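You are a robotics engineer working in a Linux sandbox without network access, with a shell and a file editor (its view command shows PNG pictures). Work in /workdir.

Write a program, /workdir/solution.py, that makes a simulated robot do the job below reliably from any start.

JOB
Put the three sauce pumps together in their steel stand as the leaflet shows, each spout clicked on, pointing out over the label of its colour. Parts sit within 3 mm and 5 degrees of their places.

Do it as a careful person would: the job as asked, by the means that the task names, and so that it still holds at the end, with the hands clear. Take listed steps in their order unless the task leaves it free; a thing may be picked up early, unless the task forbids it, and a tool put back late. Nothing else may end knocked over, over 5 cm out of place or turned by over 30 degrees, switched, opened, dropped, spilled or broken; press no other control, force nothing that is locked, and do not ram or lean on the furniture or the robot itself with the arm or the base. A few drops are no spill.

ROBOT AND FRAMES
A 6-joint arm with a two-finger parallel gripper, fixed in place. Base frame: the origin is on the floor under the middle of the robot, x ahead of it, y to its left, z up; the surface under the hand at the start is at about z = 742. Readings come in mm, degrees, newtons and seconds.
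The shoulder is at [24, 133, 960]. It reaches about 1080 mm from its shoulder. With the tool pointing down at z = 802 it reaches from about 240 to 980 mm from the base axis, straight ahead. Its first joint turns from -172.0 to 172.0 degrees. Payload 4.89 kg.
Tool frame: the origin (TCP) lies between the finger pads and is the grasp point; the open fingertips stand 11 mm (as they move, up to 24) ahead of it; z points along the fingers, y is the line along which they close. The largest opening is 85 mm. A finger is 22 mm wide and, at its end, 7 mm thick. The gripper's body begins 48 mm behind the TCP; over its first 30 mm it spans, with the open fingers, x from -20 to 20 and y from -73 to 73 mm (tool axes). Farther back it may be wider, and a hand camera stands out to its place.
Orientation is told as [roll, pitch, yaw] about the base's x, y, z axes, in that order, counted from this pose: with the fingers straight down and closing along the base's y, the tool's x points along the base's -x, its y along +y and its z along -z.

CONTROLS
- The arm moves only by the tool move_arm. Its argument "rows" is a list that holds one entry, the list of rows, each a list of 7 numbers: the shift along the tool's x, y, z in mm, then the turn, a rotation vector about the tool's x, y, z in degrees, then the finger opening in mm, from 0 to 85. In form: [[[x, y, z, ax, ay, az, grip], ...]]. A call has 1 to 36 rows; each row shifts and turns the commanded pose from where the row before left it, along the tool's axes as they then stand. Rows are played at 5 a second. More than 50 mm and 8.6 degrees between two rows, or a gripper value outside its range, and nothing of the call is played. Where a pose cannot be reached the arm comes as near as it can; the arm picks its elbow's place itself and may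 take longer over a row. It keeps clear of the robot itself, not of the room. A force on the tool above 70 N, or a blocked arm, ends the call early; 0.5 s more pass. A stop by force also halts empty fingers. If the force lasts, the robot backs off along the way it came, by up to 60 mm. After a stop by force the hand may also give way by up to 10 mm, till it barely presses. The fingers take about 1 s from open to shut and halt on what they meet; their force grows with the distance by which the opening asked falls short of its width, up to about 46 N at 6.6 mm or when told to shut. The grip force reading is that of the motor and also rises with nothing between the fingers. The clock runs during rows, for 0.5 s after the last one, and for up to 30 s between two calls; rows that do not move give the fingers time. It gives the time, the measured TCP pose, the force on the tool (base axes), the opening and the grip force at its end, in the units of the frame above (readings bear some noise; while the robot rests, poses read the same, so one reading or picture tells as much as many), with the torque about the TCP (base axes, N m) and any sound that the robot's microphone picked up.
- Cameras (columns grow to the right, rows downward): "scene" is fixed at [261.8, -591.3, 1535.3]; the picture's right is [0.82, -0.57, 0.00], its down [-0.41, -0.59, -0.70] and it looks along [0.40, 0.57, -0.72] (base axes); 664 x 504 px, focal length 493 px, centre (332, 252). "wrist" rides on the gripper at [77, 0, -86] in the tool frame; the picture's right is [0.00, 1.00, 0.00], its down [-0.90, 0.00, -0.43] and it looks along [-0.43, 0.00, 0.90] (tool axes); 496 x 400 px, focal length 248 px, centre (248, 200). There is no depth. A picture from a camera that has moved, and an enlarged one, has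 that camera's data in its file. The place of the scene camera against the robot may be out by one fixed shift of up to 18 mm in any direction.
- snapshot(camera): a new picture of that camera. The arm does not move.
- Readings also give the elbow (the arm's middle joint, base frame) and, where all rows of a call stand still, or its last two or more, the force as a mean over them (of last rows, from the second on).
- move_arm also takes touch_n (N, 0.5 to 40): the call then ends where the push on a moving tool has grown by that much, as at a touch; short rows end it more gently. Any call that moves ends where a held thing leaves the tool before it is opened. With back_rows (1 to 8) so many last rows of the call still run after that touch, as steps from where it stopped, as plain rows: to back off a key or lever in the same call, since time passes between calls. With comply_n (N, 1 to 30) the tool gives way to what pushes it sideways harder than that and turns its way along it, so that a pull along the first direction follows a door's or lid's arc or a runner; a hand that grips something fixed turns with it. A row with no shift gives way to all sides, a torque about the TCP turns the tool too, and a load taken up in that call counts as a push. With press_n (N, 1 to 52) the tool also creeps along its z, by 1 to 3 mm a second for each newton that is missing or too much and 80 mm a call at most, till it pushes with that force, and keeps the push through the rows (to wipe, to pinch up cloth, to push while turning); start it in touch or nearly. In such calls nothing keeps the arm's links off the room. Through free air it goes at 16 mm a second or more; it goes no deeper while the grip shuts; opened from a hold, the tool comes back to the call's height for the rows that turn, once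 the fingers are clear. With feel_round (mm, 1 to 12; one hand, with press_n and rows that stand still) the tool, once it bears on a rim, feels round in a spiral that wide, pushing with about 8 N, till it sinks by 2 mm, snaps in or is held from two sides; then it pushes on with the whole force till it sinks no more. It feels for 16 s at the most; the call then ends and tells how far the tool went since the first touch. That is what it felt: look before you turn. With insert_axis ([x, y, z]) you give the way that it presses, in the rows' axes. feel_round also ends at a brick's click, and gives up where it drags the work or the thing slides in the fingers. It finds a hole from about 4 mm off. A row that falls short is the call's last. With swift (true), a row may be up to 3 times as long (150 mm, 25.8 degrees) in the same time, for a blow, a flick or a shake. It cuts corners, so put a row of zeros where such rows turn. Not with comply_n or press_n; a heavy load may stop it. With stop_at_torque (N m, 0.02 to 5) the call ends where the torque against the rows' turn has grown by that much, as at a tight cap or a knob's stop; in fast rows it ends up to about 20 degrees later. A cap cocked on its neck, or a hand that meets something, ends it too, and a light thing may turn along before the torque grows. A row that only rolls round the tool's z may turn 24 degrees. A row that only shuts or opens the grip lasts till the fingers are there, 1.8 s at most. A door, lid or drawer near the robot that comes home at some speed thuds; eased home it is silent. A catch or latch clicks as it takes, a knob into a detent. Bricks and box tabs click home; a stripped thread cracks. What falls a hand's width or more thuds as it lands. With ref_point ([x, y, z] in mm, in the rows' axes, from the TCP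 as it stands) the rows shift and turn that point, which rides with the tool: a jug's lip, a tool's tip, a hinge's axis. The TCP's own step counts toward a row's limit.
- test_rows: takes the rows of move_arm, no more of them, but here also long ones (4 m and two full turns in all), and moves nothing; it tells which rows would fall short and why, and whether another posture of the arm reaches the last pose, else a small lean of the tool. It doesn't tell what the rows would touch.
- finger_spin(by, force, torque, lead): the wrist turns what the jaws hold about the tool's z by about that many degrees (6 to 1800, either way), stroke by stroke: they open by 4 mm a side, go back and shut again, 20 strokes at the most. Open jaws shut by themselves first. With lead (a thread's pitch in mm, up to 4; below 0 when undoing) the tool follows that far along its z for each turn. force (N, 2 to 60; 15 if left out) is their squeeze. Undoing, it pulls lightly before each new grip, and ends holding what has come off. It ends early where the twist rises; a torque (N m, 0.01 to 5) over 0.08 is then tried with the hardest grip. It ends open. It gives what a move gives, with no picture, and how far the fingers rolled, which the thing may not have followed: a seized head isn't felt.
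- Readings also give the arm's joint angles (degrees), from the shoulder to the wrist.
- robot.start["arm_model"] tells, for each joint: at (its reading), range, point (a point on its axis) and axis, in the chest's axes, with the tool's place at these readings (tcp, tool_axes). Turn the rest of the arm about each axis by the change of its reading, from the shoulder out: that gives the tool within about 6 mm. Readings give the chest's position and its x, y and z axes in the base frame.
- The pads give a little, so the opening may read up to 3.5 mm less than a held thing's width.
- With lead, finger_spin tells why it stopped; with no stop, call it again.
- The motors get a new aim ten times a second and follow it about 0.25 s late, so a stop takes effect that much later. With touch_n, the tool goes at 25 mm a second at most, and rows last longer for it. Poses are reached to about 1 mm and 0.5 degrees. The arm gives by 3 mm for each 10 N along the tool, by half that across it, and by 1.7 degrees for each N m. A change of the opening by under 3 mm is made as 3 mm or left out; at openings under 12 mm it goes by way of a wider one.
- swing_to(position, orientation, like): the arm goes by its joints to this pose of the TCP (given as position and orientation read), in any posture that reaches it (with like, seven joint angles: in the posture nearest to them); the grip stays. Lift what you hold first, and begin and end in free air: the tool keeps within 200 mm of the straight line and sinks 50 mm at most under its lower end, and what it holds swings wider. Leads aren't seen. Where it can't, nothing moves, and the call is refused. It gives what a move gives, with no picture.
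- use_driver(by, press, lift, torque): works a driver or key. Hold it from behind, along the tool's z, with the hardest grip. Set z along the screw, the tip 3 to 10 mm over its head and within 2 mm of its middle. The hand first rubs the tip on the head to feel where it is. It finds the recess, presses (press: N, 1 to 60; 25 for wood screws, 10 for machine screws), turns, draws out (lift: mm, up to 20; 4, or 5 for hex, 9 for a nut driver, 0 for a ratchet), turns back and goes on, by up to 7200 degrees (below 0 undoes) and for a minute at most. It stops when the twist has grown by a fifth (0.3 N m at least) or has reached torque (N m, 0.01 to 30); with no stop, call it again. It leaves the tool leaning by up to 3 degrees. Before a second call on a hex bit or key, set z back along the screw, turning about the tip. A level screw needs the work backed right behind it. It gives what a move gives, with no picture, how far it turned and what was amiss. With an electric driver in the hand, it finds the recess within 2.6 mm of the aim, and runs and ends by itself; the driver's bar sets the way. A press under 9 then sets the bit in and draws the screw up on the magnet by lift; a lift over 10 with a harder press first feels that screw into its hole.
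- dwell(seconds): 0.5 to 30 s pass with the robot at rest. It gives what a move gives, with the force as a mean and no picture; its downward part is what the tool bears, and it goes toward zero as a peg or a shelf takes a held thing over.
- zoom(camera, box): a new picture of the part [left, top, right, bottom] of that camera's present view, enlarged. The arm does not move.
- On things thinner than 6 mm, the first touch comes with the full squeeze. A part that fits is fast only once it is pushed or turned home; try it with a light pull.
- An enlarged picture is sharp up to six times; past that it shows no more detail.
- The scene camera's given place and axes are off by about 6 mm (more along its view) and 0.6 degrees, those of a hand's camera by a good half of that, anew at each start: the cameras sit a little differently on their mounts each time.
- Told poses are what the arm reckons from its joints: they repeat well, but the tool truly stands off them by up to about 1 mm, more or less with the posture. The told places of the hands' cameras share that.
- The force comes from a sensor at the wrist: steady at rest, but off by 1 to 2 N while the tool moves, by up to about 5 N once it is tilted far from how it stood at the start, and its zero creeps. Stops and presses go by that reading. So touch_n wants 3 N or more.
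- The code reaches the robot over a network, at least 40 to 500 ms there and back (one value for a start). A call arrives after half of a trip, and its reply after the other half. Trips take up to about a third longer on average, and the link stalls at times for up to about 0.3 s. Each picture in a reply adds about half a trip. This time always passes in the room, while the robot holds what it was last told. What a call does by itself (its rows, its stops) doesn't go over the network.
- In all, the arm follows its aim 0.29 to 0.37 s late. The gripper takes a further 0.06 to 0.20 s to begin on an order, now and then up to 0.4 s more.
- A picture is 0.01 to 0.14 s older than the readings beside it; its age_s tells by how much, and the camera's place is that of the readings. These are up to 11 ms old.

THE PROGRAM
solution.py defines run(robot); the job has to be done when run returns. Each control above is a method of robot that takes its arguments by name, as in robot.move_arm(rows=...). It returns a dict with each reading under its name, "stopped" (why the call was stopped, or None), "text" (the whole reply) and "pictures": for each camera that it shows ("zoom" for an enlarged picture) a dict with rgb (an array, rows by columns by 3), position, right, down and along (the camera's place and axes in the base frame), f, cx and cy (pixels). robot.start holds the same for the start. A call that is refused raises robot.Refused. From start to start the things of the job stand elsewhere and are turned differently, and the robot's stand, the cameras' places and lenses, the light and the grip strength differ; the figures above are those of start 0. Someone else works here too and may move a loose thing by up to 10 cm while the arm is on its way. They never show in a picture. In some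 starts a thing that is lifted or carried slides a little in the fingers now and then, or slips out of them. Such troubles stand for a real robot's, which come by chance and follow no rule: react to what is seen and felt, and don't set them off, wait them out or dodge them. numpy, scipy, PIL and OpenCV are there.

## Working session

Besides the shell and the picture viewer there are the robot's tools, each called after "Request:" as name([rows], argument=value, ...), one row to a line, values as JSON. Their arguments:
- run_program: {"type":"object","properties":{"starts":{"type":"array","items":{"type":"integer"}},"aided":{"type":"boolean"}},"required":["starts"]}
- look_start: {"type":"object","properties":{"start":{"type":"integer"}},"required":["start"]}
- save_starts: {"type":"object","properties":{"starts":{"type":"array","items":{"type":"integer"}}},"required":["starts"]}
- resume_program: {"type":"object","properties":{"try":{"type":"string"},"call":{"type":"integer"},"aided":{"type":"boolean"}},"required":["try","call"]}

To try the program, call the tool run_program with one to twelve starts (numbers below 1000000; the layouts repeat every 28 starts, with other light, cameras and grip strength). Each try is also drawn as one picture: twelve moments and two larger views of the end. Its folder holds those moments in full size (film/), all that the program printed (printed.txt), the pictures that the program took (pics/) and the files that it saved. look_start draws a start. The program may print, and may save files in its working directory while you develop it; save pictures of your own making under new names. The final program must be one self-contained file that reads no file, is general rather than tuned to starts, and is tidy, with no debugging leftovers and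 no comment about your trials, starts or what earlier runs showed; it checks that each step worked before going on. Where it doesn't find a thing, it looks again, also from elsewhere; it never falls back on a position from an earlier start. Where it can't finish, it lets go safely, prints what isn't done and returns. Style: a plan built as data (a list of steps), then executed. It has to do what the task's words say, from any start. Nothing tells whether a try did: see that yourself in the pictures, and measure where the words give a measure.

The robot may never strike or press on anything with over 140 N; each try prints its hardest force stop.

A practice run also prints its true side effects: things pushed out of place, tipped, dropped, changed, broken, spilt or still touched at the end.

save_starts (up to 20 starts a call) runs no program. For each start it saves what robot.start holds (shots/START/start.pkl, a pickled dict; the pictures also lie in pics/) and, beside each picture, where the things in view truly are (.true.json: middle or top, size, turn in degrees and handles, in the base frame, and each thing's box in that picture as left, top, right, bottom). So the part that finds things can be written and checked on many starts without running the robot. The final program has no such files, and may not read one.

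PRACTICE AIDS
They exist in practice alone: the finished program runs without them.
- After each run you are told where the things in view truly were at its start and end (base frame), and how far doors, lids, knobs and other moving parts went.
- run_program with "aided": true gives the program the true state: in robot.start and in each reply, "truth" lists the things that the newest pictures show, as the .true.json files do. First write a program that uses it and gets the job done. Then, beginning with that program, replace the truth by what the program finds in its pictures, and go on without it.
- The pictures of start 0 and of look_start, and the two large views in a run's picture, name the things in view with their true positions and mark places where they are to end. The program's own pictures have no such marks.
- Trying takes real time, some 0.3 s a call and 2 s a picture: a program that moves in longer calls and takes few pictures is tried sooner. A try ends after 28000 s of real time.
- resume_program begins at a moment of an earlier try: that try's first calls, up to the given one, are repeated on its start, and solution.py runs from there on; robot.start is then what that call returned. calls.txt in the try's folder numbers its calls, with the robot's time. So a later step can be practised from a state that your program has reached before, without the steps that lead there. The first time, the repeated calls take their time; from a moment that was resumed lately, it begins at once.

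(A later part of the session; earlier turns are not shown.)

```bash
cd /workdir; cat src/a_head.py src/b_shapes.py
```

```text
"""Put three sauce pumps together in their steel stand.

The job is a list of steps (make_plan) in the leaflet's order: pots, lids, barrels,
plungers, spouts. Things are found by fitting their edges to the pictures. For each step
the robot looks at the part, picks it up, measures how it lies in the fingers, puts it in
under force guard, and looks whether it sits. Units are mm, degrees and newtons.
"""
import contextlib
import itertools
from dataclasses import dataclass, field
from functools import lru_cache
from typing import Callable

import cv2
import numpy as np
from numpy.linalg import inv, norm
from scipy.spatial.transform import Rotation


class Trouble(Exception):
    """Something went wrong that another attempt may put right."""


class Stuck(Trouble):
    """A part can't be gripped where it lies."""


# ---------------------------------------------------------------- poses

UP = np.array([0.0, 0.0, 1.0])


def pose(x=0.0, y=0.0, z=0.0, roll=0.0, pitch=0.0, yaw=0.0):
    a = np.radians([roll, pitch, yaw])
    (cr, cp, cy), (sr, sp, sy) = np.cos(a), np.sin(a)
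    return np.array([[cy * cp, cy * sp * sr - sy * cr, cy * sp * cr + sy * sr, x],
                     [sy * cp, sy * sp * sr + cy * cr, sy * sp * cr - cy * sr, y],
                     [-sp, cp * sr, cp * cr, z],
                     [0.0, 0.0, 0.0, 1.0]])


def twist(v):
    """The pose given by a shift and a rotation vector."""
    T = pose(*v[:3])
    T[:3, :3] = Rotation.from_rotvec(v[3:], degrees=True).as_matrix()
    return T


def untwist(T):
    return np.r_[T[:3, 3], Rotation.from_matrix(T[:3, :3]).as_rotvec(degrees=True)]


def apply(T, points):
    return np.asarray(points, float) @ T[:3, :3].T + T[:3, 3]


def nudged(T, frame, v):
    """T after a twist that is given in a frame."""
    return frame @ twist(v) @ inv(frame) @ T


def raised(T, dz):
    return pose(z=dz) @ T


def heading(v):
    return np.degrees(np.arctan2(v[1], v[0]))


def tilt(T):
    return np.degrees(np.arccos(np.clip(T[2, 2], -1, 1)))


def wrap(angle, period=360.0):
    return (angle + period / 2) % period - period / 2


def unit(v):
    return v / (norm(v, axis=-1, keepdims=True) + 1e-12)


# ---------------------------------------------------------------- shapes

def outline(hx, hy, radius):
    """The corners of a rounded rectangle, anticlockwise."""
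    arc = np.radians(np.linspace(0, 90, 9 if radius == hx else 5 if radius else 1))
    points = []
    for k, (sx, sy) in enumerate([(1, 1), (-1, 1), (-1, -1), (1, -1)]):
        a = (arc[:-1] if radius == hx == hy else arc) + k * np.pi / 2
        points.append(np.c_[sx * (hx - radius) + radius * np.cos(a),
                            sy * (hy - radius) + radius * np.sin(a)])
    return np.vstack(points)


def edge(a, b, face1, face2, sharp, spacing):
    """Samples of an edge: point, direction, its two faces' normals, whether it is sharp."""
    n = max(1, round(norm(b - a) / spacing))
    points = a + (b - a) * ((np.arange(n) + 0.5) / n)[:, None]
    return np.c_[points, np.tile(np.r_[unit(b - a), face1, face2, sharp], (n, 1))]


class Solid:
    """A convex prism or frustum on a rounded rectangle. Blunt rims show only as outline."""

    def __init__(self, hx, hy, radius, z0, z1, inset=(0, 0), at=pose(), blunt=(False, False),
                 shows=True):
        rings = []
        for z, d in zip((z0, z1), inset):
            ring = outline(hx - d, hy - d, radius - d if radius else 0)
            rings.append(apply(at, np.c_[ring, np.full(len(ring), z)]))
        self.low, self.high = rings
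        self.axis, self.blunt, self.shows = at[:3, 2], blunt, shows
        self.sides = unit(np.cross(np.roll(self.low, -1, 0) - self.low, self.high - self.low))
        self.normals = np.vstack([self.sides, -self.axis, self.axis])
        self.offsets = (self.normals * np.vstack([self.low, self.low[0], self.high[0]])).sum(1, keepdims=True)
        self.corners = np.vstack(rings)

    def edges(self, spacing):
        rows = []
        for i, side in enumerate(self.sides):
            j, before = (i + 1) % len(self.sides), self.sides[i - 1]
            rows += [edge(self.low[i], self.low[j], side, -self.axis, not self.blunt[0], spacing),
                     edge(self.high[i], self.high[j], side, self.axis, not self.blunt[1], spacing),
                     edge(self.low[i], self.high[i], side, before, side @ before < 0.5, spacing)]
        return np.vstack(rows)

    def gap(self, points):
        return (self.normals @ points.T - self.offsets).max(0)

    def hides(self, points, eye):
        start = self.normals @ points.T - self.offsets + 0.4
        rate = self.normals @ (eye - points).T
        crossing = -start / np.where(abs(rate) < 1e-9, 1e-9, rate)
        enter = np.where(rate < -1e-9, crossing, 0).max(0)
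        leave = np.where(rate >= -1e-9, crossing, 1).min(0)
        return np.maximum(enter, 0) < np.minimum(leave, 1)


def disc(radius, z0, z1, **options):
    return Solid(radius, radius, radius, z0, z1, **options)


def box(x0, x1, y0, y1, z0, z1, at=pose(), **options):
    middle = pose((x0 + x1) / 2, (y0 + y1) / 2)
    return Solid((x1 - x0) / 2, (y1 - y0) / 2, 0, z0, z1, at=at @ middle, **options)


def mouth(hx, hy, radius, z, x=0.0, y=0.0):
    """The rim of an opening in an upward face, or in the underside (z = 0)."""
    ring = outline(hx, hy, radius) + [x, y]
    return np.c_[ring, np.full(len(ring), z)]


class Shape:
    """Convex solids, and the edges by which they are recognised."""

    def __init__(self, solids, mouths=(), spacing=3.0, mesh=6.0):
        self.solids = solids
        rows = [np.zeros((0, 13))] + [s.edges(spacing) for s in solids if s.shows]
        rows += [edge(a, b, *[UP if a[2] else -UP] * 2, True, spacing)
                 for ring in mouths for a, b in zip(ring, np.roll(ring, -1, 0))]
        self.edges = np.vstack(rows)
        self.corners = np.vstack([s.corners for s in solids])
        hull = np.vstack([self.corners] + [s.edges(mesh)[:, :3] for s in solids])
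        self.hull = hull[np.unique(np.round(hull / 4), axis=0, return_index=True)[1]]
        self.low, self.high = self.corners.min(0), self.corners.max(0)
        self.centre = (self.low + self.high) / 2
        self.radius = norm(self.corners - self.centre, axis=1).max()

    def gap(self, points):
        return np.min([s.gap(points) for s in self.solids], axis=0)

    def nearest(self, points, limit):
        near = points[((points > self.low - limit) & (points < self.high + limit)).all(1)]
        return min(limit, self.gap(near).min()) if len(near) else limit

    def hides(self, points, eye):
        hidden = np.zeros(len(points), bool)
        for solid in self.solids:
            if solid.shows:
                hidden |= solid.hides(points, eye)
        return hidden

    def seen_from(self, eye):
        """Points and directions of the edges that show to an eye in the shape's frame."""
        e = self.edges
        sight = eye - e[:, :3]
        front1, front2 = (sight * e[:, 6:9]).sum(1) > 0, (sight * e[:, 9:12]).sum(1) > 0
        e = e[np.where(e[:, 12] > 0, front1 | front2, front1 != front2)]
        e = e[~self.hides(e[:, :3], eye)]
        return e[:, :3], e[:, 3:6]


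@dataclass(eq=False)
class Rest:
    """A way a thing can lie on the table, and the heights of the edges that it then shows.

    cost tells against setting it down so; usual rests are those of a bench that is laid out.
    Where tips is set, it stands on an edge and tips upright when it is let go.
    """
    levels: tuple
    attitude: np.ndarray = field(default_factory=pose)
    period: float = 360.0
    cost: float = 0.0
    usual: bool = False
    tips: bool = False


@dataclass(eq=False)
class Grip:
    """A place where the pads can hold a part.

    From the pose at, the hand is turned about z and leans about the line on which it closes.
    The fingertips reach by depth past that place, but stay above the height floor.
    seats tells whether a part that is held so can be put into its seat.
    """
    width: float
    at: np.ndarray
    turns: tuple
    leans: tuple
    cost: float = 0.0
    floor: float = -np.inf
    depth: float = 7.0
    seats: bool = True


@dataclass(eq=False)
class Kind:
    """A kind of thing. Its frame has z up when it is upright; period is its symmetry.

    paint lists points that show its colour; walls stand for its shape where a finger may reach in.
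    seat is its pose on what bears it, entry how deep it goes in, push the force that may take.
    """
    name: str
    shape: Shape
    period: float
    rests: tuple = ()
    paint: tuple = ()
    grips: tuple = ()
    walls: Shape = None
    squeeze: float = 7.5
    seat: np.ndarray = None
    entry: float = 0.0
    push: float = 0.0

    def resting(self, rest, yaw, x=0.0, y=0.0):
        """The pose in which it rests so on the plane z = 0, with its middle over x, y."""
        T = pose(yaw=yaw) @ rest.attitude
        middle = apply(T, self.shape.centre)
        return pose(x - middle[0], y - middle[1], -apply(T, self.shape.corners)[:, 2].min()) @ T


def both_ways(*angles):
    return tuple(side * angle for angle in angles for side in (1, -1))


def leanings(kind):
    """Ways in which a thing may lean on another, with one end on the table."""
    if kind.period:
        attitudes = [pose(roll=roll, pitch=pitch) @ rest.attitude for rest in kind.rests if not rest.tips
                     for angle in both_ways(15, 30) for roll, pitch in ((angle, 0), (0, angle))]
    else:
        attitudes = [pose(pitch=angle) for angle in range(18, 160, 14)]
    heights = [np.ptp(apply(A, kind.shape.corners)[:, 2]) for A in attitudes]
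    return [Rest(tuple(np.arange(8, height + 4, 9)), A) for A, height in zip(attitudes, heights)]


BAYS = (-86.1, 0.0, 86.1)
COLLAR_OFFSET = 22.2
DRAFT = 2.35
SIDES = (1, -1)
ALL_ROUND = tuple(range(0, 360, 15))
LEANS = (0, *both_ways(12, 24, 34, 45))
ACROSS = both_ways(60, 75, 90, 105, 120)

MAT = Kind("mat", Shape([Solid(165, 390, 15, -1, 0)], spacing=12, mesh=100), 180)

STAND = Kind("stand", Shape([box(-135, 135, -65.8, 65.8, 0, 50)],
                            [mouth(29, 55, 0, 50, x) for x in BAYS], spacing=6), 180,
             (Rest((50,), period=180, usual=True),))

DRAINER = Kind("drainer", Shape([box(-58, 58, -89, 89, 0, 30)],
                                [mouth(13, 13, 13, 30, -31, y) for y in (-62, 0, 62)], spacing=6), 360,
               (Rest((30,), usual=True),))

POT = Kind(
    "pot", Shape([Solid(29, 54.8, 7.2, 0, 90, inset=(3.7, 0))], [mouth(26.4, 52.3, 5.5, 90)]), 180,
    rests=(Rest((90,), period=180, usual=True), Rest((106,), pose(roll=90 - DRAFT)),
           Rest((54,), pose(pitch=90 - DRAFT), cost=500), Rest((90,), pose(roll=180), 180, 500)),
    grips=(Grip(58, pose(z=71), (90,), LEANS),
           *(Grip(58, pose(y=25 * side, z=71), (90,), (*LEANS, *both_ways(56)), 15) for side in SIDES),
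           *(Grip(54, pose(y=28 * side, z=22), (90,), both_ways(90, 120, 135, 150, 175), seats=False)
             for side in SIDES),
           Grip(2.5, pose(0, 53, 79, roll=-DRAFT), (0, 180), LEANS[:7], 60),
           Grip(2.5, pose(27.3, 0, 79, pitch=DRAFT), (90, 270), LEANS[:7], 60),
           *(Grip(2.5, pose(x * side, 53, 83, roll=-DRAFT), (turn,), (lean * side * way,), 60)
             for x, lean in ((0, 34), (3, 45)) for side in SIDES for turn, way in ((0, 1), (180, -1)))),
    walls=Shape([box(x0, x1, y0, y1, 0, 90, pose(yaw=yaw)) for yaw in (0, 180)
                 for x0, x1, y0, y1 in ((24.5, 29, -55, 55), (-29, 29, 51.5, 55))], mesh=3),
    squeeze=4.5, seat=pose(z=8), entry=42)

LID = Kind(
    "lid", Shape([Solid(25.2, 51, 5, 0, 6.8, at=pose(y=COLLAR_OFFSET)),
                  Solid(28.9, 54.8, 7.6, 6.8, 10.9, at=pose(y=COLLAR_OFFSET)),
                  disc(19, 10.9, 27)], [mouth(14.5, 14.5, 14.5, z) for z in (0, 27)]), 360,
    rests=(Rest((11, 27), usual=True), Rest((8, 17, 26, 35), pose(roll=195.5), cost=500),
           *(Rest((8, 30, 52), pose(pitch=121.6 * side), cost=np.inf) for side in SIDES),
           *(Rest((), pose(roll=-angle), cost=10 * angle, tips=True) for angle in (35, 48, 60)),
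           *(Rest((), pose(pitch=50 * side), cost=500, tips=True) for side in SIDES)),
    paint=tuple(itertools.product((-20, 0, 20), (32, 50, 66), (9,))),
    grips=(Grip(38, pose(z=20), (90, 270), LEANS, floor=13.5),
           Grip(38, pose(z=20), ALL_ROUND, LEANS, 12, floor=13.5),
           Grip(58, pose(y=-5, z=9), (90, 270), both_ways(105, 115, 130, 150, 165), seats=False),
           Grip(11, pose(y=40, z=5.5, roll=90), (0, 180), ACROSS, depth=-8, seats=False)),
    seat=pose(y=-COLLAR_OFFSET, z=83), entry=7)

BARREL = Kind(
    "barrel", Shape([disc(12.5, 0, 4, inset=(3.2, 0), blunt=(False, True)),
                     disc(12.5, 4, 94.7, blunt=(True, False)), disc(18.1, 94.7, 109)],
                    [mouth(11.4, 11.4, 11.4, 109), mouth(9.5, 9.5, 9.5, 107)]), 0,
    rests=(Rest((109,), period=0, cost=300, usual=True), Rest((15,), pose(pitch=86.5), usual=True),
           Rest((14, 109), pose(pitch=180), 0, 500)),
    grips=(Grip(36, pose(z=102), (0,), (*LEANS, *both_ways(54)), floor=96.7),
           Grip(25, pose(z=60), (0,), ACROSS, seats=False),
           Grip(25, pose(z=20), (0,), both_ways(45, 67, 90, 112, 135, 150), 15, depth=5, seats=False),
           Grip(14.3, pose(16, 0, 101.85, roll=90, yaw=90), (0, 180), (0,), 80, depth=2.5, seats=False)),
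    seat=pose(z=-67.7), entry=95)

PLUNGER = Kind(
    "plunger", Shape([disc(9, 0, 3, inset=(2, 0), blunt=(False, True)),
                      disc(9, 3, 60, blunt=(True, False)), disc(13, 60, 72),
                      disc(7.5, 72, 91, shows=False), disc(9, 91, 94), disc(5, 94, 104.4),
                      disc(5, 104.4, 106, inset=(0, 1.4))]), 0,
    rests=(Rest((74, 96), period=0, cost=300, usual=True), Rest((12,), pose(pitch=86))),
    grips=(Grip(26, pose(z=67), (0,), LEANS, floor=62.5),
           Grip(26, pose(z=69), (0,), both_ways(34, 45, 54), 20, floor=61.5, depth=3.5),
           Grip(26, pose(z=66), (0,), ACROSS, depth=5, seats=False),
           Grip(18, pose(z=40), (0,), ACROSS, 10, depth=4, seats=False),
           Grip(18, pose(z=15), (0,), both_ways(45, 67, 90, 112, 135), 20, depth=4, seats=False),
           Grip(10, pose(z=100), (0,), both_ways(45, 67, 90, 112), 40, depth=4, seats=False),
           Grip(12, pose(12, 0, 66, roll=90, yaw=90), (0, 180), (0,), 80, depth=2, seats=False)),
    seat=pose(z=49), entry=60, push=50)

SPOUT = Kind(
    "spout", Shape([disc(16, 0, 24.6, blunt=(False, True)),
                    disc(16, 24.6, 26.8, inset=(0, 1.3), blunt=(True, True)),
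                    disc(14.7, 26.8, 28.5, inset=(0, 6), blunt=(True, True)),
                    disc(4.3, 14, 48, at=pose(z=19.7, roll=90), blunt=(True, True)),
                    disc(4.3, 0, 15, at=pose(y=-48, z=19.7, roll=140), blunt=(True, False))], spacing=2.0), 360,
    rests=(Rest((22,), usual=True), *(Rest((8, 16), pose(pitch=90 * side) @ pose(yaw=11.6 * side)) for side in SIDES),
           Rest((8, 28), pose(roll=174), cost=500)),
    paint=((0, 0, 22), (8, 0, 20), (-8, 0, 20), (0, 8, 20), (0, -8, 20), (0, -30, 20), (0, -42, 20)),
    grips=(Grip(32, pose(z=12), (90,), LEANS, floor=5),
           Grip(32, pose(z=12), (55, 72, 108, 125), LEANS, 8, floor=5),
           Grip(32, pose(z=12), (235, 252, 270, 288, 305), LEANS, 15, floor=5),
           Grip(8.6, pose(y=-36, z=19), (90, 270), LEANS, floor=5, seats=False),
           Grip(32, pose(z=12), (90, 270), both_ways(156, 175), seats=False),
           Grip(28, pose(z=14, roll=90), (0, 180), ACROSS, seats=False),
           *(Grip(32, pose(x * side, 0, z), (turn,), (-lean * side * way,), 40, seats=lean < 90)
             for x, z, lean in ((6.7, 3, 45), (7.5, 2, 54), (3.5, 5.5, 124), (3.5, 5.5, 135), (3, 5.5, 146))
             for side in SIDES for turn, way in ((0, 1), (180, -1)))),
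    seat=pose(z=93.7), entry=12.3, push=50)

# The leaflet's order: each kind sits on the one before it.
STACK = (POT, LID, BARREL, PLUNGER, SPOUT)
HUES = {"red": 0.0, "brown": 21.0, "yellow": 46.0}

LEAFLET = Kind("leaflet", Shape([box(0, 2, -210, 210, 0, 304, at=pose(pitch=30.3)),
                                 box(0, 150, -210, 210, 0, 304, at=pose(pitch=30.3), shows=False)],
                                spacing=12, mesh=15), 360)

# The walls and the neighbouring work place, in the mat's frame (x away from the robot).
ROOM = Shape([box(368, 500, -1200, 700, -50, 1200), box(-440, 500, 548, 700, -50, 1200),
              box(-150, 170, -1200, -640, 0, 80), box(0, 200, -1200, -530, 0, 304, at=pose(165, pitch=30.3))],
             spacing=500, mesh=25)
BARS = Kind("bars", Shape([box(-150, 150, -640, -408, 0, 20, shows=False)], mesh=25), 360)
BENCH_LOW, BENCH_HIGH = np.array([-420.0, -620.0]), np.array([360.0, 540.0])
TABLE_Z = 741.0


@dataclass(eq=False)
class Thing:
    """A thing and its last known pose.

    It is lost while it isn't known to be there, and missing while it isn't even likely to be.
    It is askew where it doesn't rest flat on the table.
    sighted lists the poses that searches have given since it was last in the hand.
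    """
    kind: Kind
    T: np.ndarray = None
    score: float = 0.0
    colour: str = ""
    lost: bool = True
    missing: bool = True
    askew: bool = False
    clicked: bool = False
    sighted: list = field(default_factory=list)

    @property
    def name(self):
        return f"{self.colour} {self.kind.name}".strip()

    @property
    def centre(self):
        return apply(self.T, self.kind.shape.centre)

    @property
    def body(self):
        return self.kind.shape, self.T

    def merit(self, new):
        """What a fit of this thing is worth: less where it is askew, or was sighted before to no avail."""
        repeats = sum(norm(apply(T, self.kind.shape.centre) - new.centre) < 15 and tilt(inv(T) @ new.T) < 15
                      for T in self.sighted)
        return new.score - 0.06 * (new.askew + repeats)


def fingertip(opening):
    """How far the fingertips stand ahead of the TCP."""
    return np.interp(opening, [0, 26, 38, 50, 58, 70, 85], [24, 24.5, 23.9, 22, 20.3, 17, 11])


@lru_cache(maxsize=None)
def hand_shape(opening):
    half, tip = opening / 2, fingertip(opening)
    solids = [box(-20, 20, -43, 43, -112, -49), disc(40, -215, -110, shows=False),
              box(38, 98, -16, 16, -125, -84, shows=False),
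              box(-56, -32, -16, 16, -123, -82, shows=False)]
    for side in (pose(), pose(yaw=180)):
        knuckle = max(half + 34, 60)
        solids += [box(-11, 11, half, half + 7, tip - 38, tip, side),
                   box(-8, 8, half + 6, half + 14, tip - 38, tip - 6, side),
                   box(-16, 16, half - 1, half + 34, tip - 56, tip - 38, side),
                   box(-20, 20, max(half - 22, 7), knuckle, tip - 110, tip - 56, side)]
    return Shape(solids, spacing=50, mesh=8)
```

```bash
cd /workdir; cat src/c_vision.py src/d_arm.py
```

```text
# ---------------------------------------------------------------- seeing

class Picture:
    """A picture, its camera (off its told place by mount), and what of the hand was in front of it."""

    def __init__(self, data, mount=pose(), white=1.0, hand=None):
        self.told = pose(*data["position"])
        axes = np.array([data["right"], data["down"], data["along"]], float).T
        self.told[:3, :3] = Rotation.from_matrix(axes).as_matrix()
        self.T = self.told @ mount
        self.f, self.middle = data["f"], np.array([data["cx"], data["cy"]]) - 0.5
        self.white, self.hand = white, hand
        self.smooth = cv2.GaussianBlur(np.asarray(data["rgb"], np.float32), (0, 0), 0.8)
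        self.size = np.array(self.smooth.shape[1::-1])
        self.slopes = [cv2.Sobel(self.smooth, cv2.CV_32F, dx, 1 - dx, scale=0.125) for dx in (1, 0)]
        strength = norm(np.dstack(self.slopes), axis=2)
        self.noise = max(0.35, float(np.percentile(strength[self.smooth.max(2) < 245], 30)))

    def local(self, points):
        return (points - self.T[:3, 3]) @ self.T[:3, :3]

    def pixels(self, points):
        q = self.local(points)
        return self.middle + self.f * q[..., :2] / np.maximum(q[..., 2:], 1.0)

    def sees(self, points, others=()):
        """Which points lie in the picture, hidden neither by the hand nor by other bodies."""
        uv = self.pixels(points)
        seen = ((uv > 3) & (uv < self.size - 4)).all(1)
        eye = self.T[:3, 3]
        for shape, T in [*others, *([self.hand] if self.hand else [])]:
            rays, to_body = unit(points - eye), apply(T, shape.centre) - eye
            near = seen & (norm(np.cross(rays, to_body), axis=1) < shape.radius)
            if near.any():
                back = inv(T)
                seen[near] = ~shape.hides(apply(back, points[near]), apply(back, eye))
        return seen

    def colours(self, points, others=()):
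        """The colours at those of the points that show."""
        uv = np.round(self.pixels(points[self.sees(points, others)])).astype(int)
        return self.smooth[uv[:, 1], uv[:, 0]] / self.white

    def share(self, shape, T, others=()):
        """How much of a body's outline the picture ought to show."""
        return self.sees(apply(T, shape.seen_from(apply(inv(T), self.T[:3, 3]))[0]), others).mean()

    def edge_field(self, corner, shape, cell):
        """Edge directions (as doubled angles) and a weight of 1 where the picture shows a level grid."""
        x, y = np.meshgrid(*((np.arange(0, n, 4) + 1.5) * cell for n in shape[::-1]))
        shown = self.sees(apply(corner, np.c_[x.ravel(), y.ravel(), 0 * x.ravel()])).reshape(x.shape)
        shown = cv2.resize(cv2.erode(np.float32(shown), np.ones((2, 2))), None, fx=4, fy=4)[:shape[0], :shape[1]]
        left, top, width, height = cv2.boundingRect(np.uint8(shown > 0))
        field = np.dstack([shown] * 3)
        if width:
            step = cell / 2
            plane = inv(self.T) @ corner @ pose(left * cell - step / 2, top * cell - step / 2)
            lens = np.c_[np.diag([self.f, self.f, 0])[:, :2], [*self.middle, 1]]
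            stride = step * self.f / max(self.T[2, 3] - corner[2, 3], 30)
            source = cv2.GaussianBlur(self.smooth, (0, 0), 0.4 * stride) if stride > 1.5 else self.smooth
            flat = cv2.warpPerspective(source, lens @ plane[:3, [0, 1, 3]] * [step, step, 1], (2 * width, 2 * height),
                                       flags=cv2.INTER_LINEAR | cv2.WARP_INVERSE_MAP, borderMode=cv2.BORDER_REPLICATE)
            gx, gy = (cv2.Sobel(flat, cv2.CV_32F, dx, 1 - dx, scale=0.125) for dx in (1, 0))
            xx, yy, xy = (cv2.transform(a * b, np.ones((1, 3))) for a, b in ((gx, gx), (gy, gy), (gx, gy)))
            floor = np.float32(2.5 * self.noise * min(stride, 1.0)) ** 2
            weight = 1 / (0.6 * (xx + yy) + 0.6 * cv2.GaussianBlur(xx + yy, (0, 0), 3) + floor)
            directions = cv2.merge([(xx - yy) * weight, 2 * xy * weight])
            field[top:top + height, left:left + width, :2] *= cv2.resize(directions, (width, height),
                                                                         interpolation=cv2.INTER_AREA)
        return field

    def misfit(self, points, directions, reach):
        """Match model edge points to picture edges up to about reach (mm) away.

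        Gives each point's offset in mm, its edge strength (0 to 1), and the direction
        in space in which moving the point makes the offset grow.
        """
        uv, q = self.pixels(points), self.local(points)
        along = unit(self.pixels(points + 0.1 * directions) - uv)
        across = np.c_[-along[:, 1], along[:, 0]]
        scale = self.f / q[:, 2]
        width = np.maximum(reach * scale, 1.2)
        steps = np.arange(-np.ceil(1.6 * width.max()) - 1, np.ceil(1.6 * width.max()) + 1.5)
        line = uv[:, None] + across[:, None] * steps[:, None]
        gx, gy = (sum(cv2.remap(g, (line + k * along[:, None]).astype(np.float32), None, cv2.INTER_CUBIC,
                                borderMode=cv2.BORDER_REPLICATE) for k in (-1.5, 0, 1.5)) / 3
                  for g in self.slopes)
        normal, tangent = (norm(gx * d[:, 0, None, None] + gy * d[:, 1, None, None], axis=2)
                           for d in (across, along))
        a, b, c = normal[:, :-2], normal[:, 1:-1], normal[:, 2:]
        offset = steps[1:-1] + 0.5 * (a - c) / np.minimum(a - 2 * b + c, -1e-6)
        clear = np.maximum(b - 1.5 * tangent[:, 1:-1], 0) * ((b >= a) & (b >= c)) / self.noise
        best = np.argmax(np.sqrt(clear) * np.exp(-0.5 * (offset / width[:, None]) ** 2), 1)
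        row = np.arange(len(points))
        strength = np.clip((clear[row, best] - 1.0) / 2.0, 0, 1)
        outward = np.c_[across, -(across * q[:, :2]).sum(1) / q[:, 2]] @ self.T[:3, :3].T
        return np.where(strength > 0, -offset[row, best] / scale, 0), strength, outward, scale


def matches(picture, shape, T, others, reach):
    """Weighted edge matches of a shape in a picture, or None where it is out of view."""
    points, directions = shape.seen_from(apply(inv(T), picture.T[:3, 3]))
    points, directions = apply(T, points), directions @ T[:3, :3].T
    seen = picture.sees(points, others)
    if seen.sum() < 12:
        return None
    points = points[seen]
    offset, strength, outward, scale = picture.misfit(points, directions[seen], reach)
    blur = 0.15 + 0.4 / scale
    weight = strength / (1 + (offset / (0.4 * reach + blur)) ** 2) ** 2 / blur ** 2 / 8
    support = strength / (1 + (offset / (1.6 * blur)) ** 4)
    return points, offset, outward, weight, support


def leverage(frame, points, outward):
    """How the offsets change with a small twist given in a frame."""
    arm, push = apply(inv(frame), points), outward @ frame[:3, :3]
    return np.c_[push, np.radians(np.cross(arm, push))]


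def fit(shape, T, pictures, slack, others=(), frame=None, reach=(3, 2, 1.2, 0.7, 0.5)):
    """Fit a shape's edges to pictures; gives its pose and the share of its edges that show.

    slack is how far it may be expected to shift along and turn about the axes of frame.
    """
    frame = pose(*apply(T, shape.centre)) if frame is None else frame
    stiffness, v, support = 1 / np.square(slack), np.zeros(6), []
    for r in (*reach, reach[-1]):
        now = nudged(T, frame, v)
        H, g, support = np.diag(stiffness), stiffness * v, []
        for picture in pictures:
            found = matches(picture, shape, now, others, r)
            if found:
                points, offset, outward, weight, shown = found
                J = leverage(frame @ pose(*v[:3]), points, outward)
                H, g = H + J.T @ (J * weight[:, None]), g + J.T @ (offset * weight)
                support.append(shown)
        v -= np.linalg.solve(H, g)
    support = np.concatenate(support) if support else np.zeros(1)
    return nudged(T, frame, v), support.sum() / (len(support) + 10)


def best_fit(shape, T, pictures, slack, others, frame, reach=(3, 2, 1.2, 0.7, 0.5)):
    """Like fit, but it starts anew a few steps aside along each free axis, as long as that helps."""
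    steps = [k * step for step in np.diag([3.5, 3.5, 3.5, 5, 5, 4.5])[np.array(slack) >= 2]
             for k in both_ways(1, 2)]
    best = fit(shape, T, pictures, slack, others, frame, reach)
    for _ in range(3):
        other = max((fit(shape, nudged(best[0], frame, step), pictures, slack, others, frame, reach)
                     for step in steps), key=lambda f: f[1])
        if other[1] < best[1] + 0.03:
            break
        best = other
    return best


def stencil(kind, rest, yaw, cell):
    """What edge_field gives round a thing that rests so, turned by yaw."""
    T = kind.resting(rest, yaw)
    points, directions = kind.shape.seen_from(apply(inv(T), [0.01, 0.02, 5000]))
    points, directions = apply(T, points), directions @ T[:3, :3].T
    half = int(kind.shape.radius / cell) + 3
    image = np.zeros((2 * half + 1, 2 * half + 1, 2 * len(rest.levels)), np.float32)
    angle = 2 * np.arctan2(directions[:, 0], -directions[:, 1])
    u, v = np.round(points[:, :2] / cell + half).astype(int).T
    count = 0
    for k, level in enumerate(rest.levels):
        near = (abs(points[:, 2] - level) < 4.5) & (abs(directions[:, 2]) < 0.85)
        np.add.at(image, (v[near], u[near], 2 * k), np.cos(angle[near]))
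        np.add.at(image, (v[near], u[near], 2 * k + 1), np.sin(angle[near]))
        count += near.sum()
    return cv2.GaussianBlur(image, (0, 0), 0.6) / np.float32(count)


def spot(kind, rest, pictures, area, reach, cell, earlier=()):
    """Poses of a thing resting so, likeliest first, up to reach (x, y) from the pose area.

    Edges that earlier pictures show as well count for less.
    """
    def edges(views, level):
        corner = area @ pose(-(nx + half) * cell, -(ny + half) * cell, level)
        total = sum(p.edge_field(corner, (2 * (ny + half) + 1, 2 * (nx + half) + 1), cell) for p in views)
        return total[..., :2] / np.maximum(total[..., 2:], 1.0 + 0.5 * (len(views) > 2))

    half = int(kind.shape.radius / cell) + 3
    nx, ny = (int(r / cell) for r in reach)
    layers = np.dstack([edges(pictures, level) - (0.7 * edges(earlier, level) if earlier else 0)
                        for level in rest.levels]).astype(np.float32)
    turns = int(np.radians(rest.period) * kind.shape.radius / cell / 2.2) + 1
    best, best_yaw = -1.0, 0.0
    for yaw in np.arange(turns) * rest.period / turns:
        score = cv2.matchTemplate(layers, stencil(kind, rest, yaw, cell), cv2.TM_CCORR)
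        best, best_yaw = np.maximum(best, score), np.where(score > best, yaw, best_yaw)
    while best.max() > 0.05:
        v, u = np.unravel_index(np.argmax(best), best.shape)
        yield area @ kind.resting(rest, best_yaw[v, u], (u - nx) * cell, (v - ny) * cell)
        cv2.circle(best, (int(u), int(v)), int(10 / cell), -1.0, -1)


def find_mat(pictures, cell=8.0):
    """The pose of the blue mat, or None."""
    x, y = np.meshgrid(np.arange(-300, 1500, cell), np.arange(-1300, 1300, cell))
    points = np.dstack([x, y, np.full_like(x, TABLE_Z)])
    votes, views = 0.0, 0.0
    for p in pictures:
        tint = np.log((p.smooth[..., 2] + 4) / (p.smooth[..., 0] + 4))
        blue = (tint > np.percentile(tint, 30) + 0.27) & (p.smooth[..., 2] < 1.3 * np.percentile(p.smooth, 70))
        uv = p.pixels(points).astype(np.float32)
        votes = votes + cv2.remap(np.float32(blue), uv, None, cv2.INTER_LINEAR)
        views = views + cv2.remap(np.ones(blue.shape, np.float32), uv, None, cv2.INTER_LINEAR)
    blue = np.float32(np.minimum(2 * votes / np.maximum(views, 1), 1) * (np.hypot(x, y) < 1150))
    near = np.dstack([*np.meshgrid(*[np.arange(-60, 61) * cell] * 2), np.full((121, 121), -0.5)])
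    found = []
    for yaw in np.arange(-90, 90, 2.0):
        gap = MAT.shape.gap(apply(pose(yaw=-yaw), near.reshape(-1, 3))).reshape(121, 121)
        match = cv2.filter2D(blue, -1, np.float32(2.0 * (gap < 0) - (gap < 50)))
        _, score, _, (u, v) = cv2.minMaxLoc(match)
        found.append((score / (gap < 0).sum(), x[v, u], y[v, u], yaw))
    share, x, y, yaw = max(found)
    if share < 0.25:
        return None
    T = pose(x, y, TABLE_Z, yaw=heading([x, y]) + wrap(yaw - heading([x, y]), 180))
    return fit(MAT.shape, T, pictures, [15, 15, 0.5, 0.1, 0.1, 2], reach=(10, 7, 5, 3, 2))[0]


def find_leaflet(pictures, mat):
    """The leaflet stands somewhere along the mat's far edge."""
    fits = [fit(LEAFLET.shape, mat @ pose(174, y), pictures, [0.1, 30, 0.1, 0.01, 0.01, 0.05],
                reach=(16, 10, 6, 4)) for y in range(-120, 61, 30)]
    return max(fits, key=lambda f: f[1])[0]


def calibrate(pictures, stand):
    """Fit the stand and the wrist camera's mounting error together; gives both, and the fit's score."""
    stiffness = 1 / np.square([3, 3, 5, 0.5, 0.5, 0.5, 10, 10, 0.03, 0.5, 0.5, 3])
    frame = pose(*stand[:2, 3], TABLE_Z + 50, yaw=heading(stand[:, 0]))

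    def refine(v, reaches):
        for reach in reaches:
            H, g, support = np.diag(stiffness), stiffness * v, [np.zeros(10)]
            now = frame @ twist(v[6:]) @ pose(z=-50)
            for picture in pictures:
                picture.T = picture.told @ twist(v[:6])
                found = matches(picture, STAND.shape, now, (), reach)
                if found:
                    points, offset, outward, weight, shown = found
                    J = np.c_[-leverage(picture.T, points, outward), leverage(frame, points, outward)]
                    H, g = H + J.T @ (J * weight[:, None]), g + J.T @ (offset * weight)
                    support.append(shown)
            v = v - np.linalg.solve(H, g)
        return v, np.concatenate(support).mean()

    rough = [refine(np.r_[0, 0, depth, 0, 0, 0, x, y, 0, 0, 0, 0], (6, 4, 3, 2, 2))
             for depth, x, y in itertools.product((0, -8, 8), (0, -8, 8), (0, -6, 6, -12, 12))]
    v, score = refine(max(rough, key=lambda r: r[1])[0], (2, 1.2, 0.8, 0.5, 0.5, 0.5))
    return twist(v[:6]), frame @ twist(v[6:]) @ pose(z=-50), score


def white_point(pictures):
    """The colour cast of a camera: most of what is bright on the bench is grey or white."""
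    colours = np.vstack([p.smooth[::4, ::4].reshape(-1, 3) for p in pictures])
    colours = colours[colours.max(1) < 245]
    colours = colours[colours.sum(1) >= np.percentile(colours.sum(1), 55)]
    return np.median(colours / colours.mean(1, keepdims=True), axis=0)


def painted(kind, T, pictures, others=()):
    """The name of the colour that a thing shows; None where that rules out its kind."""
    if not kind.paint:
        return ""
    colours = np.vstack([p.colours(apply(T, kind.paint), others) for p in pictures])
    if len(colours) == 0:
        return None
    red, green, blue = np.median(colours, axis=0)
    if kind is LID:
        return "" if max(red, green, blue) < 110 and blue < 1.3 * red + 6 else None
    if red < 1.15 * blue + 4:
        return None
    hue = 60 * (green - blue) / (red - blue)
    return min(HUES, key=lambda name: abs(HUES[name] - hue))


def read_labels(pictures, stand):
    """The stand's pose with its labels toward -y, and their colours by bay; or None."""
    def facing(view):
        return -unit(apply(inv(view[1]), view[0].T[:3, 3]) - [0, -66, 25])[1]

    patch = np.array(list(itertools.product(range(-28, 29, 7), [-66.5], (15, 20, 30, 35))))
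    views = sorted(itertools.product(pictures, (stand, stand @ pose(yaw=180))), key=facing, reverse=True)
    for picture, T in (view for view in views if facing(view) > 0.2):
        samples = [picture.colours(apply(T, patch + [x, 0, 0])) for x in BAYS]
        if min(map(len, samples)) >= 10:
            red, green, blue = np.array([np.median(s, axis=0) for s in samples]).T + 5
            reddest, yellowest = np.argmax(red / green), np.argmax(green / blue)
            if reddest != yellowest and min((red / green)[reddest], (green / blue)[yellowest]) > 1.45:
                return T, [{reddest: "red", yellowest: "yellow"}.get(bay, "brown") for bay in range(3)]
    return None


# ---------------------------------------------------------------- the arm

DOWN = pose(pitch=180)
CAMERA = pose(77, 0, -86) @ pose(pitch=-25.5) @ pose(yaw=90)
SHOULDER = np.array([60.0, 0.0, 960.0])
UPPER_ARM, FOREARM, SIDESTEP, WRIST, FLANGE = 425.0, 392.0, 134.0, 100.0, 242.0
ROOMY = 20.0
GIVE = 0.3


@dataclass
class Posture:
    bearing: float
    roll: float
    span: float
    links: np.ndarray


def posture(T):
    """How the arm stands for a tool pose, or None where it can't."""
    centre = T[:3, 3] - FLANGE * T[:3, 2]
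    radius = norm((centre - SHOULDER)[:2])
    if radius < 225 or T[2, 2] > -0.3:
        return None
    bearing = heading(centre - SHOULDER) - np.degrees(np.arcsin(SIDESTEP / radius))
    left = pose(yaw=bearing)[:3, 1]
    outward = unit(np.cross(T[:3, 2], left))
    wrist = centre - WRIST * outward - SIDESTEP * left
    span, roll = norm(wrist - SHOULDER), heading([-outward @ T[:3, 0], outward @ T[:3, 1]])
    if not 150 < span < UPPER_ARM + FOREARM - 6 or abs(roll) > 168:
        return None
    ahead = (wrist - SHOULDER) / span
    along = (span ** 2 + UPPER_ARM ** 2 - FOREARM ** 2) / (2 * span)
    elbow = SHOULDER + along * ahead + np.sqrt(UPPER_ARM ** 2 - along ** 2) * np.cross(ahead, left)
    corner = wrist + SIDESTEP * left
    links = np.vstack([np.linspace(elbow, wrist, 6), wrist - 20 * left, (wrist + corner) / 2, corner, centre])
    return Posture(bearing, roll, span, links)


def clearance(movers, obstacles, limit=ROOMY):
    """The least distance between two groups of bodies, up to limit."""
    for (a, Ta), (b, Tb) in itertools.product(movers, obstacles):
        relative = inv(Tb) @ Ta
        if b.nearest(apply(relative, [a.centre]), a.radius + limit) < a.radius + limit:
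            limit = b.nearest(apply(relative, a.hull), limit)
            limit = a.nearest(apply(inv(relative), b.hull), limit)
    return limit


def room_for(T, opening, obstacles, load=None):
    """The clearance of arm, hand and load at a tool pose; below 0 where the arm can't be."""
    arm = posture(T)
    if arm is None:
        return -100.0
    movers = [(hand_shape(opening), T)] + ([(load[0], T @ load[1])] if load else [])
    least = min(shape.nearest(apply(inv(at), arm.links), 65 + ROOMY) for shape, at in obstacles) - 65
    return clearance(movers, obstacles, least)


def between(A, B, step, turn=8.0):
    """Poses along the straight way from A to B, turning the way round that the wrist allows."""
    yaw_a, yaw_b = heading(A[:, 1]), heading(B[:, 1])
    a, b = posture(A), posture(B)
    expected = (b.bearing - b.roll) - (a.bearing - a.roll) if a and b else 0.0
    swing = expected + wrap(yaw_b - yaw_a - expected)
    lean = untwist(inv(A) @ pose(yaw=-swing) @ B)[3:]
    n = int(max(norm(B[:3, 3] - A[:3, 3]) / step, (abs(swing) + norm(lean)) / turn)) + 1
    poses = []
    for s in np.arange(1, n + 1) / n:
        poses.append(pose(yaw=s * swing) @ A @ twist(np.r_[0, 0, 0, s * lean]))
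        poses[-1][:3, 3] = (1 - s) * A[:3, 3] + s * B[:3, 3]
    return poses


def overhead(T, z, inward):
    """T lifted to the height z, and drawn toward the base by inward or as far as reach demands."""
    toward = unit((SHOULDER - T[:3, 3]) * [1, 1, 0])
    for d in range(inward, inward + 300, 15):
        lifted = pose(*(d * toward + (z - T[2, 3]) * UP)) @ T
        if posture(lifted):
            break
    return lifted


def route(start, goal, opening, obstacles, load=None):
    """Waypoints of a clear way to goal, or None."""
    @lru_cache(maxsize=None)
    def room(key):
        return room_for(np.frombuffer(key).reshape(4, 4), opening, obstacles, load)

    def clear(A, B, need):
        return all(room(T.tobytes()) >= need for T in between(A, B, 15.0 if need < ROOMY - 2 else 30.0))

    at_start, at_goal = room(start.tobytes()) - 1, room(goal.tobytes()) - 1
    if at_goal < 0:
        return None
    far = norm(goal[:3, 3] - start[:3, 3]) > 60
    if clear(start, goal, max(min(at_start, at_goal), (ROOMY - 1) * far)):
        return [goal]
    for rise, inward in sorted(itertools.product(range(0, 330, 30), (0, 70, 160)), key=sum):
        z = max(start[2, 3], goal[2, 3]) + rise
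        a, b = overhead(start, z, inward), overhead(goal, z, inward)
        if (min(room(a.tobytes()), room(b.tobytes())) >= ROOMY - 1 and clear(a, b, ROOMY - 1)
                and clear(start, a, min(at_start, 4)) and clear(b, goal, min(at_goal, 4))):
            return [a, b, goal]
    return None


def looking_at(point, distance, yaw, slant):
    """The tool pose from which the wrist camera looks at a point, slant degrees off the plumb."""
    return pose(*point, yaw=yaw) @ pose(pitch=-slant) @ DOWN @ pose(z=-distance, yaw=90) @ inv(CAMERA)


class Arm:
    """The robot's controls, by poses. held is the part in the fingers, hold how it lies there."""

    def __init__(self, robot):
        self.robot, self.grip, self.heard = robot, 85, ""
        self.mount, self.white = pose(), 1.0
        self.held, self.hold, self.tare = None, None, 0.0
        self.note(robot.start)

    @property
    def in_hand(self):
        return self.T @ self.hold.H

    @property
    def push(self):
        """How hard the hand presses down."""
        return self.force[2] - self.tare

    def call(self, control, **arguments):
        try:
            return getattr(self.robot, control)(**arguments)
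        except self.robot.Refused as refusal:
            raise Trouble(f"{control} was refused: {refusal}") from refusal

    def note(self, reply):
        self.T = pose(*reply["position"], *reply["orientation"]) @ DOWN
        self.opening, self.force = reply["opening"], np.array(reply["ft_force"])
        self.stopped = reply["stopped"]
        self.heard += "".join(line for line in reply["text"].splitlines() if line.startswith("heard"))

    def play(self, rows, **options):
        for first in range(0, len(rows), 36):
            before = self.T
            batch = [[*map(float, row), float(self.grip)] for row in rows[first:first + 36]]
            self.note(self.call("move_arm", rows=[batch], **options))
            if self.held:
                self.check_hold(before)
            if self.stopped:
                return False
        return True

    def check_hold(self, before):
        """Where the held part has gone, note it as lost under the last stretch of the way."""
        shut = self.hold.grip.width > 6 and self.opening < self.grip + 1.5
        if shut or "left the tool" in (self.stopped or ""):
            back = (before - self.T)[:2, 3]
            x, y = self.in_hand[:2, 3] + back * min(0.5, 100 / (norm(back) + 1))
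            part, self.held = self.held, None
            part.T, part.lost = raised(part.kind.resting(part.kind.rests[0], 0, x, y), TABLE_Z), True
            raise Trouble(f"the {part.name} slipped out of the fingers")

    def move(self, *waypoints, step=45.0, **options):
        """Go through the waypoints; tells whether the arm got there without being stopped."""
        poses = [self.T]
        for goal in waypoints:
            poses += between(poses[-1], goal, step)
        poses += [poses[-1]] * 2
        return self.play([untwist(inv(a) @ b) for a, b in zip(poses, poses[1:])], **options)

    def ease(self):
        """Take the weight of the arm off what it presses on."""
        if self.push > 4:
            self.move(raised(self.T, GIVE * self.push))

    def fingers(self, opening):
        self.grip = int(np.clip(opening, 0, 85))
        self.play([np.zeros(6)])

    def picture(self, points=None):
        """A wrist picture; enlarged round points, if they are given."""
        if points is None:
            data = self.call("snapshot", camera="wrist")["pictures"]["wrist"]
        else:
            lens = self.robot.start["pictures"]["wrist"]
            size = np.array(lens["rgb"].shape[1::-1])
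            seen = apply(inv(self.T @ CAMERA), points)
            uv = size / 2 + lens["f"] * seen[:, :2] / seen[:, 2:]
            half = size / 2 * np.clip(((np.ptp(uv, axis=0) + 24) / size).max(), 0.4, 1)
            middle = np.clip((uv.min(0) + uv.max(0)) / 2, half, size - half)
            window = [int(round(n)) for n in (*(middle - half), *(middle + half))]
            data = self.call("zoom", camera="wrist", box=window)["pictures"]["zoom"]
        return Picture(data, self.mount, self.white, (hand_shape(round(self.opening)), self.T))

    def scene(self):
        return Picture(self.call("snapshot", camera="scene")["pictures"]["scene"])
```

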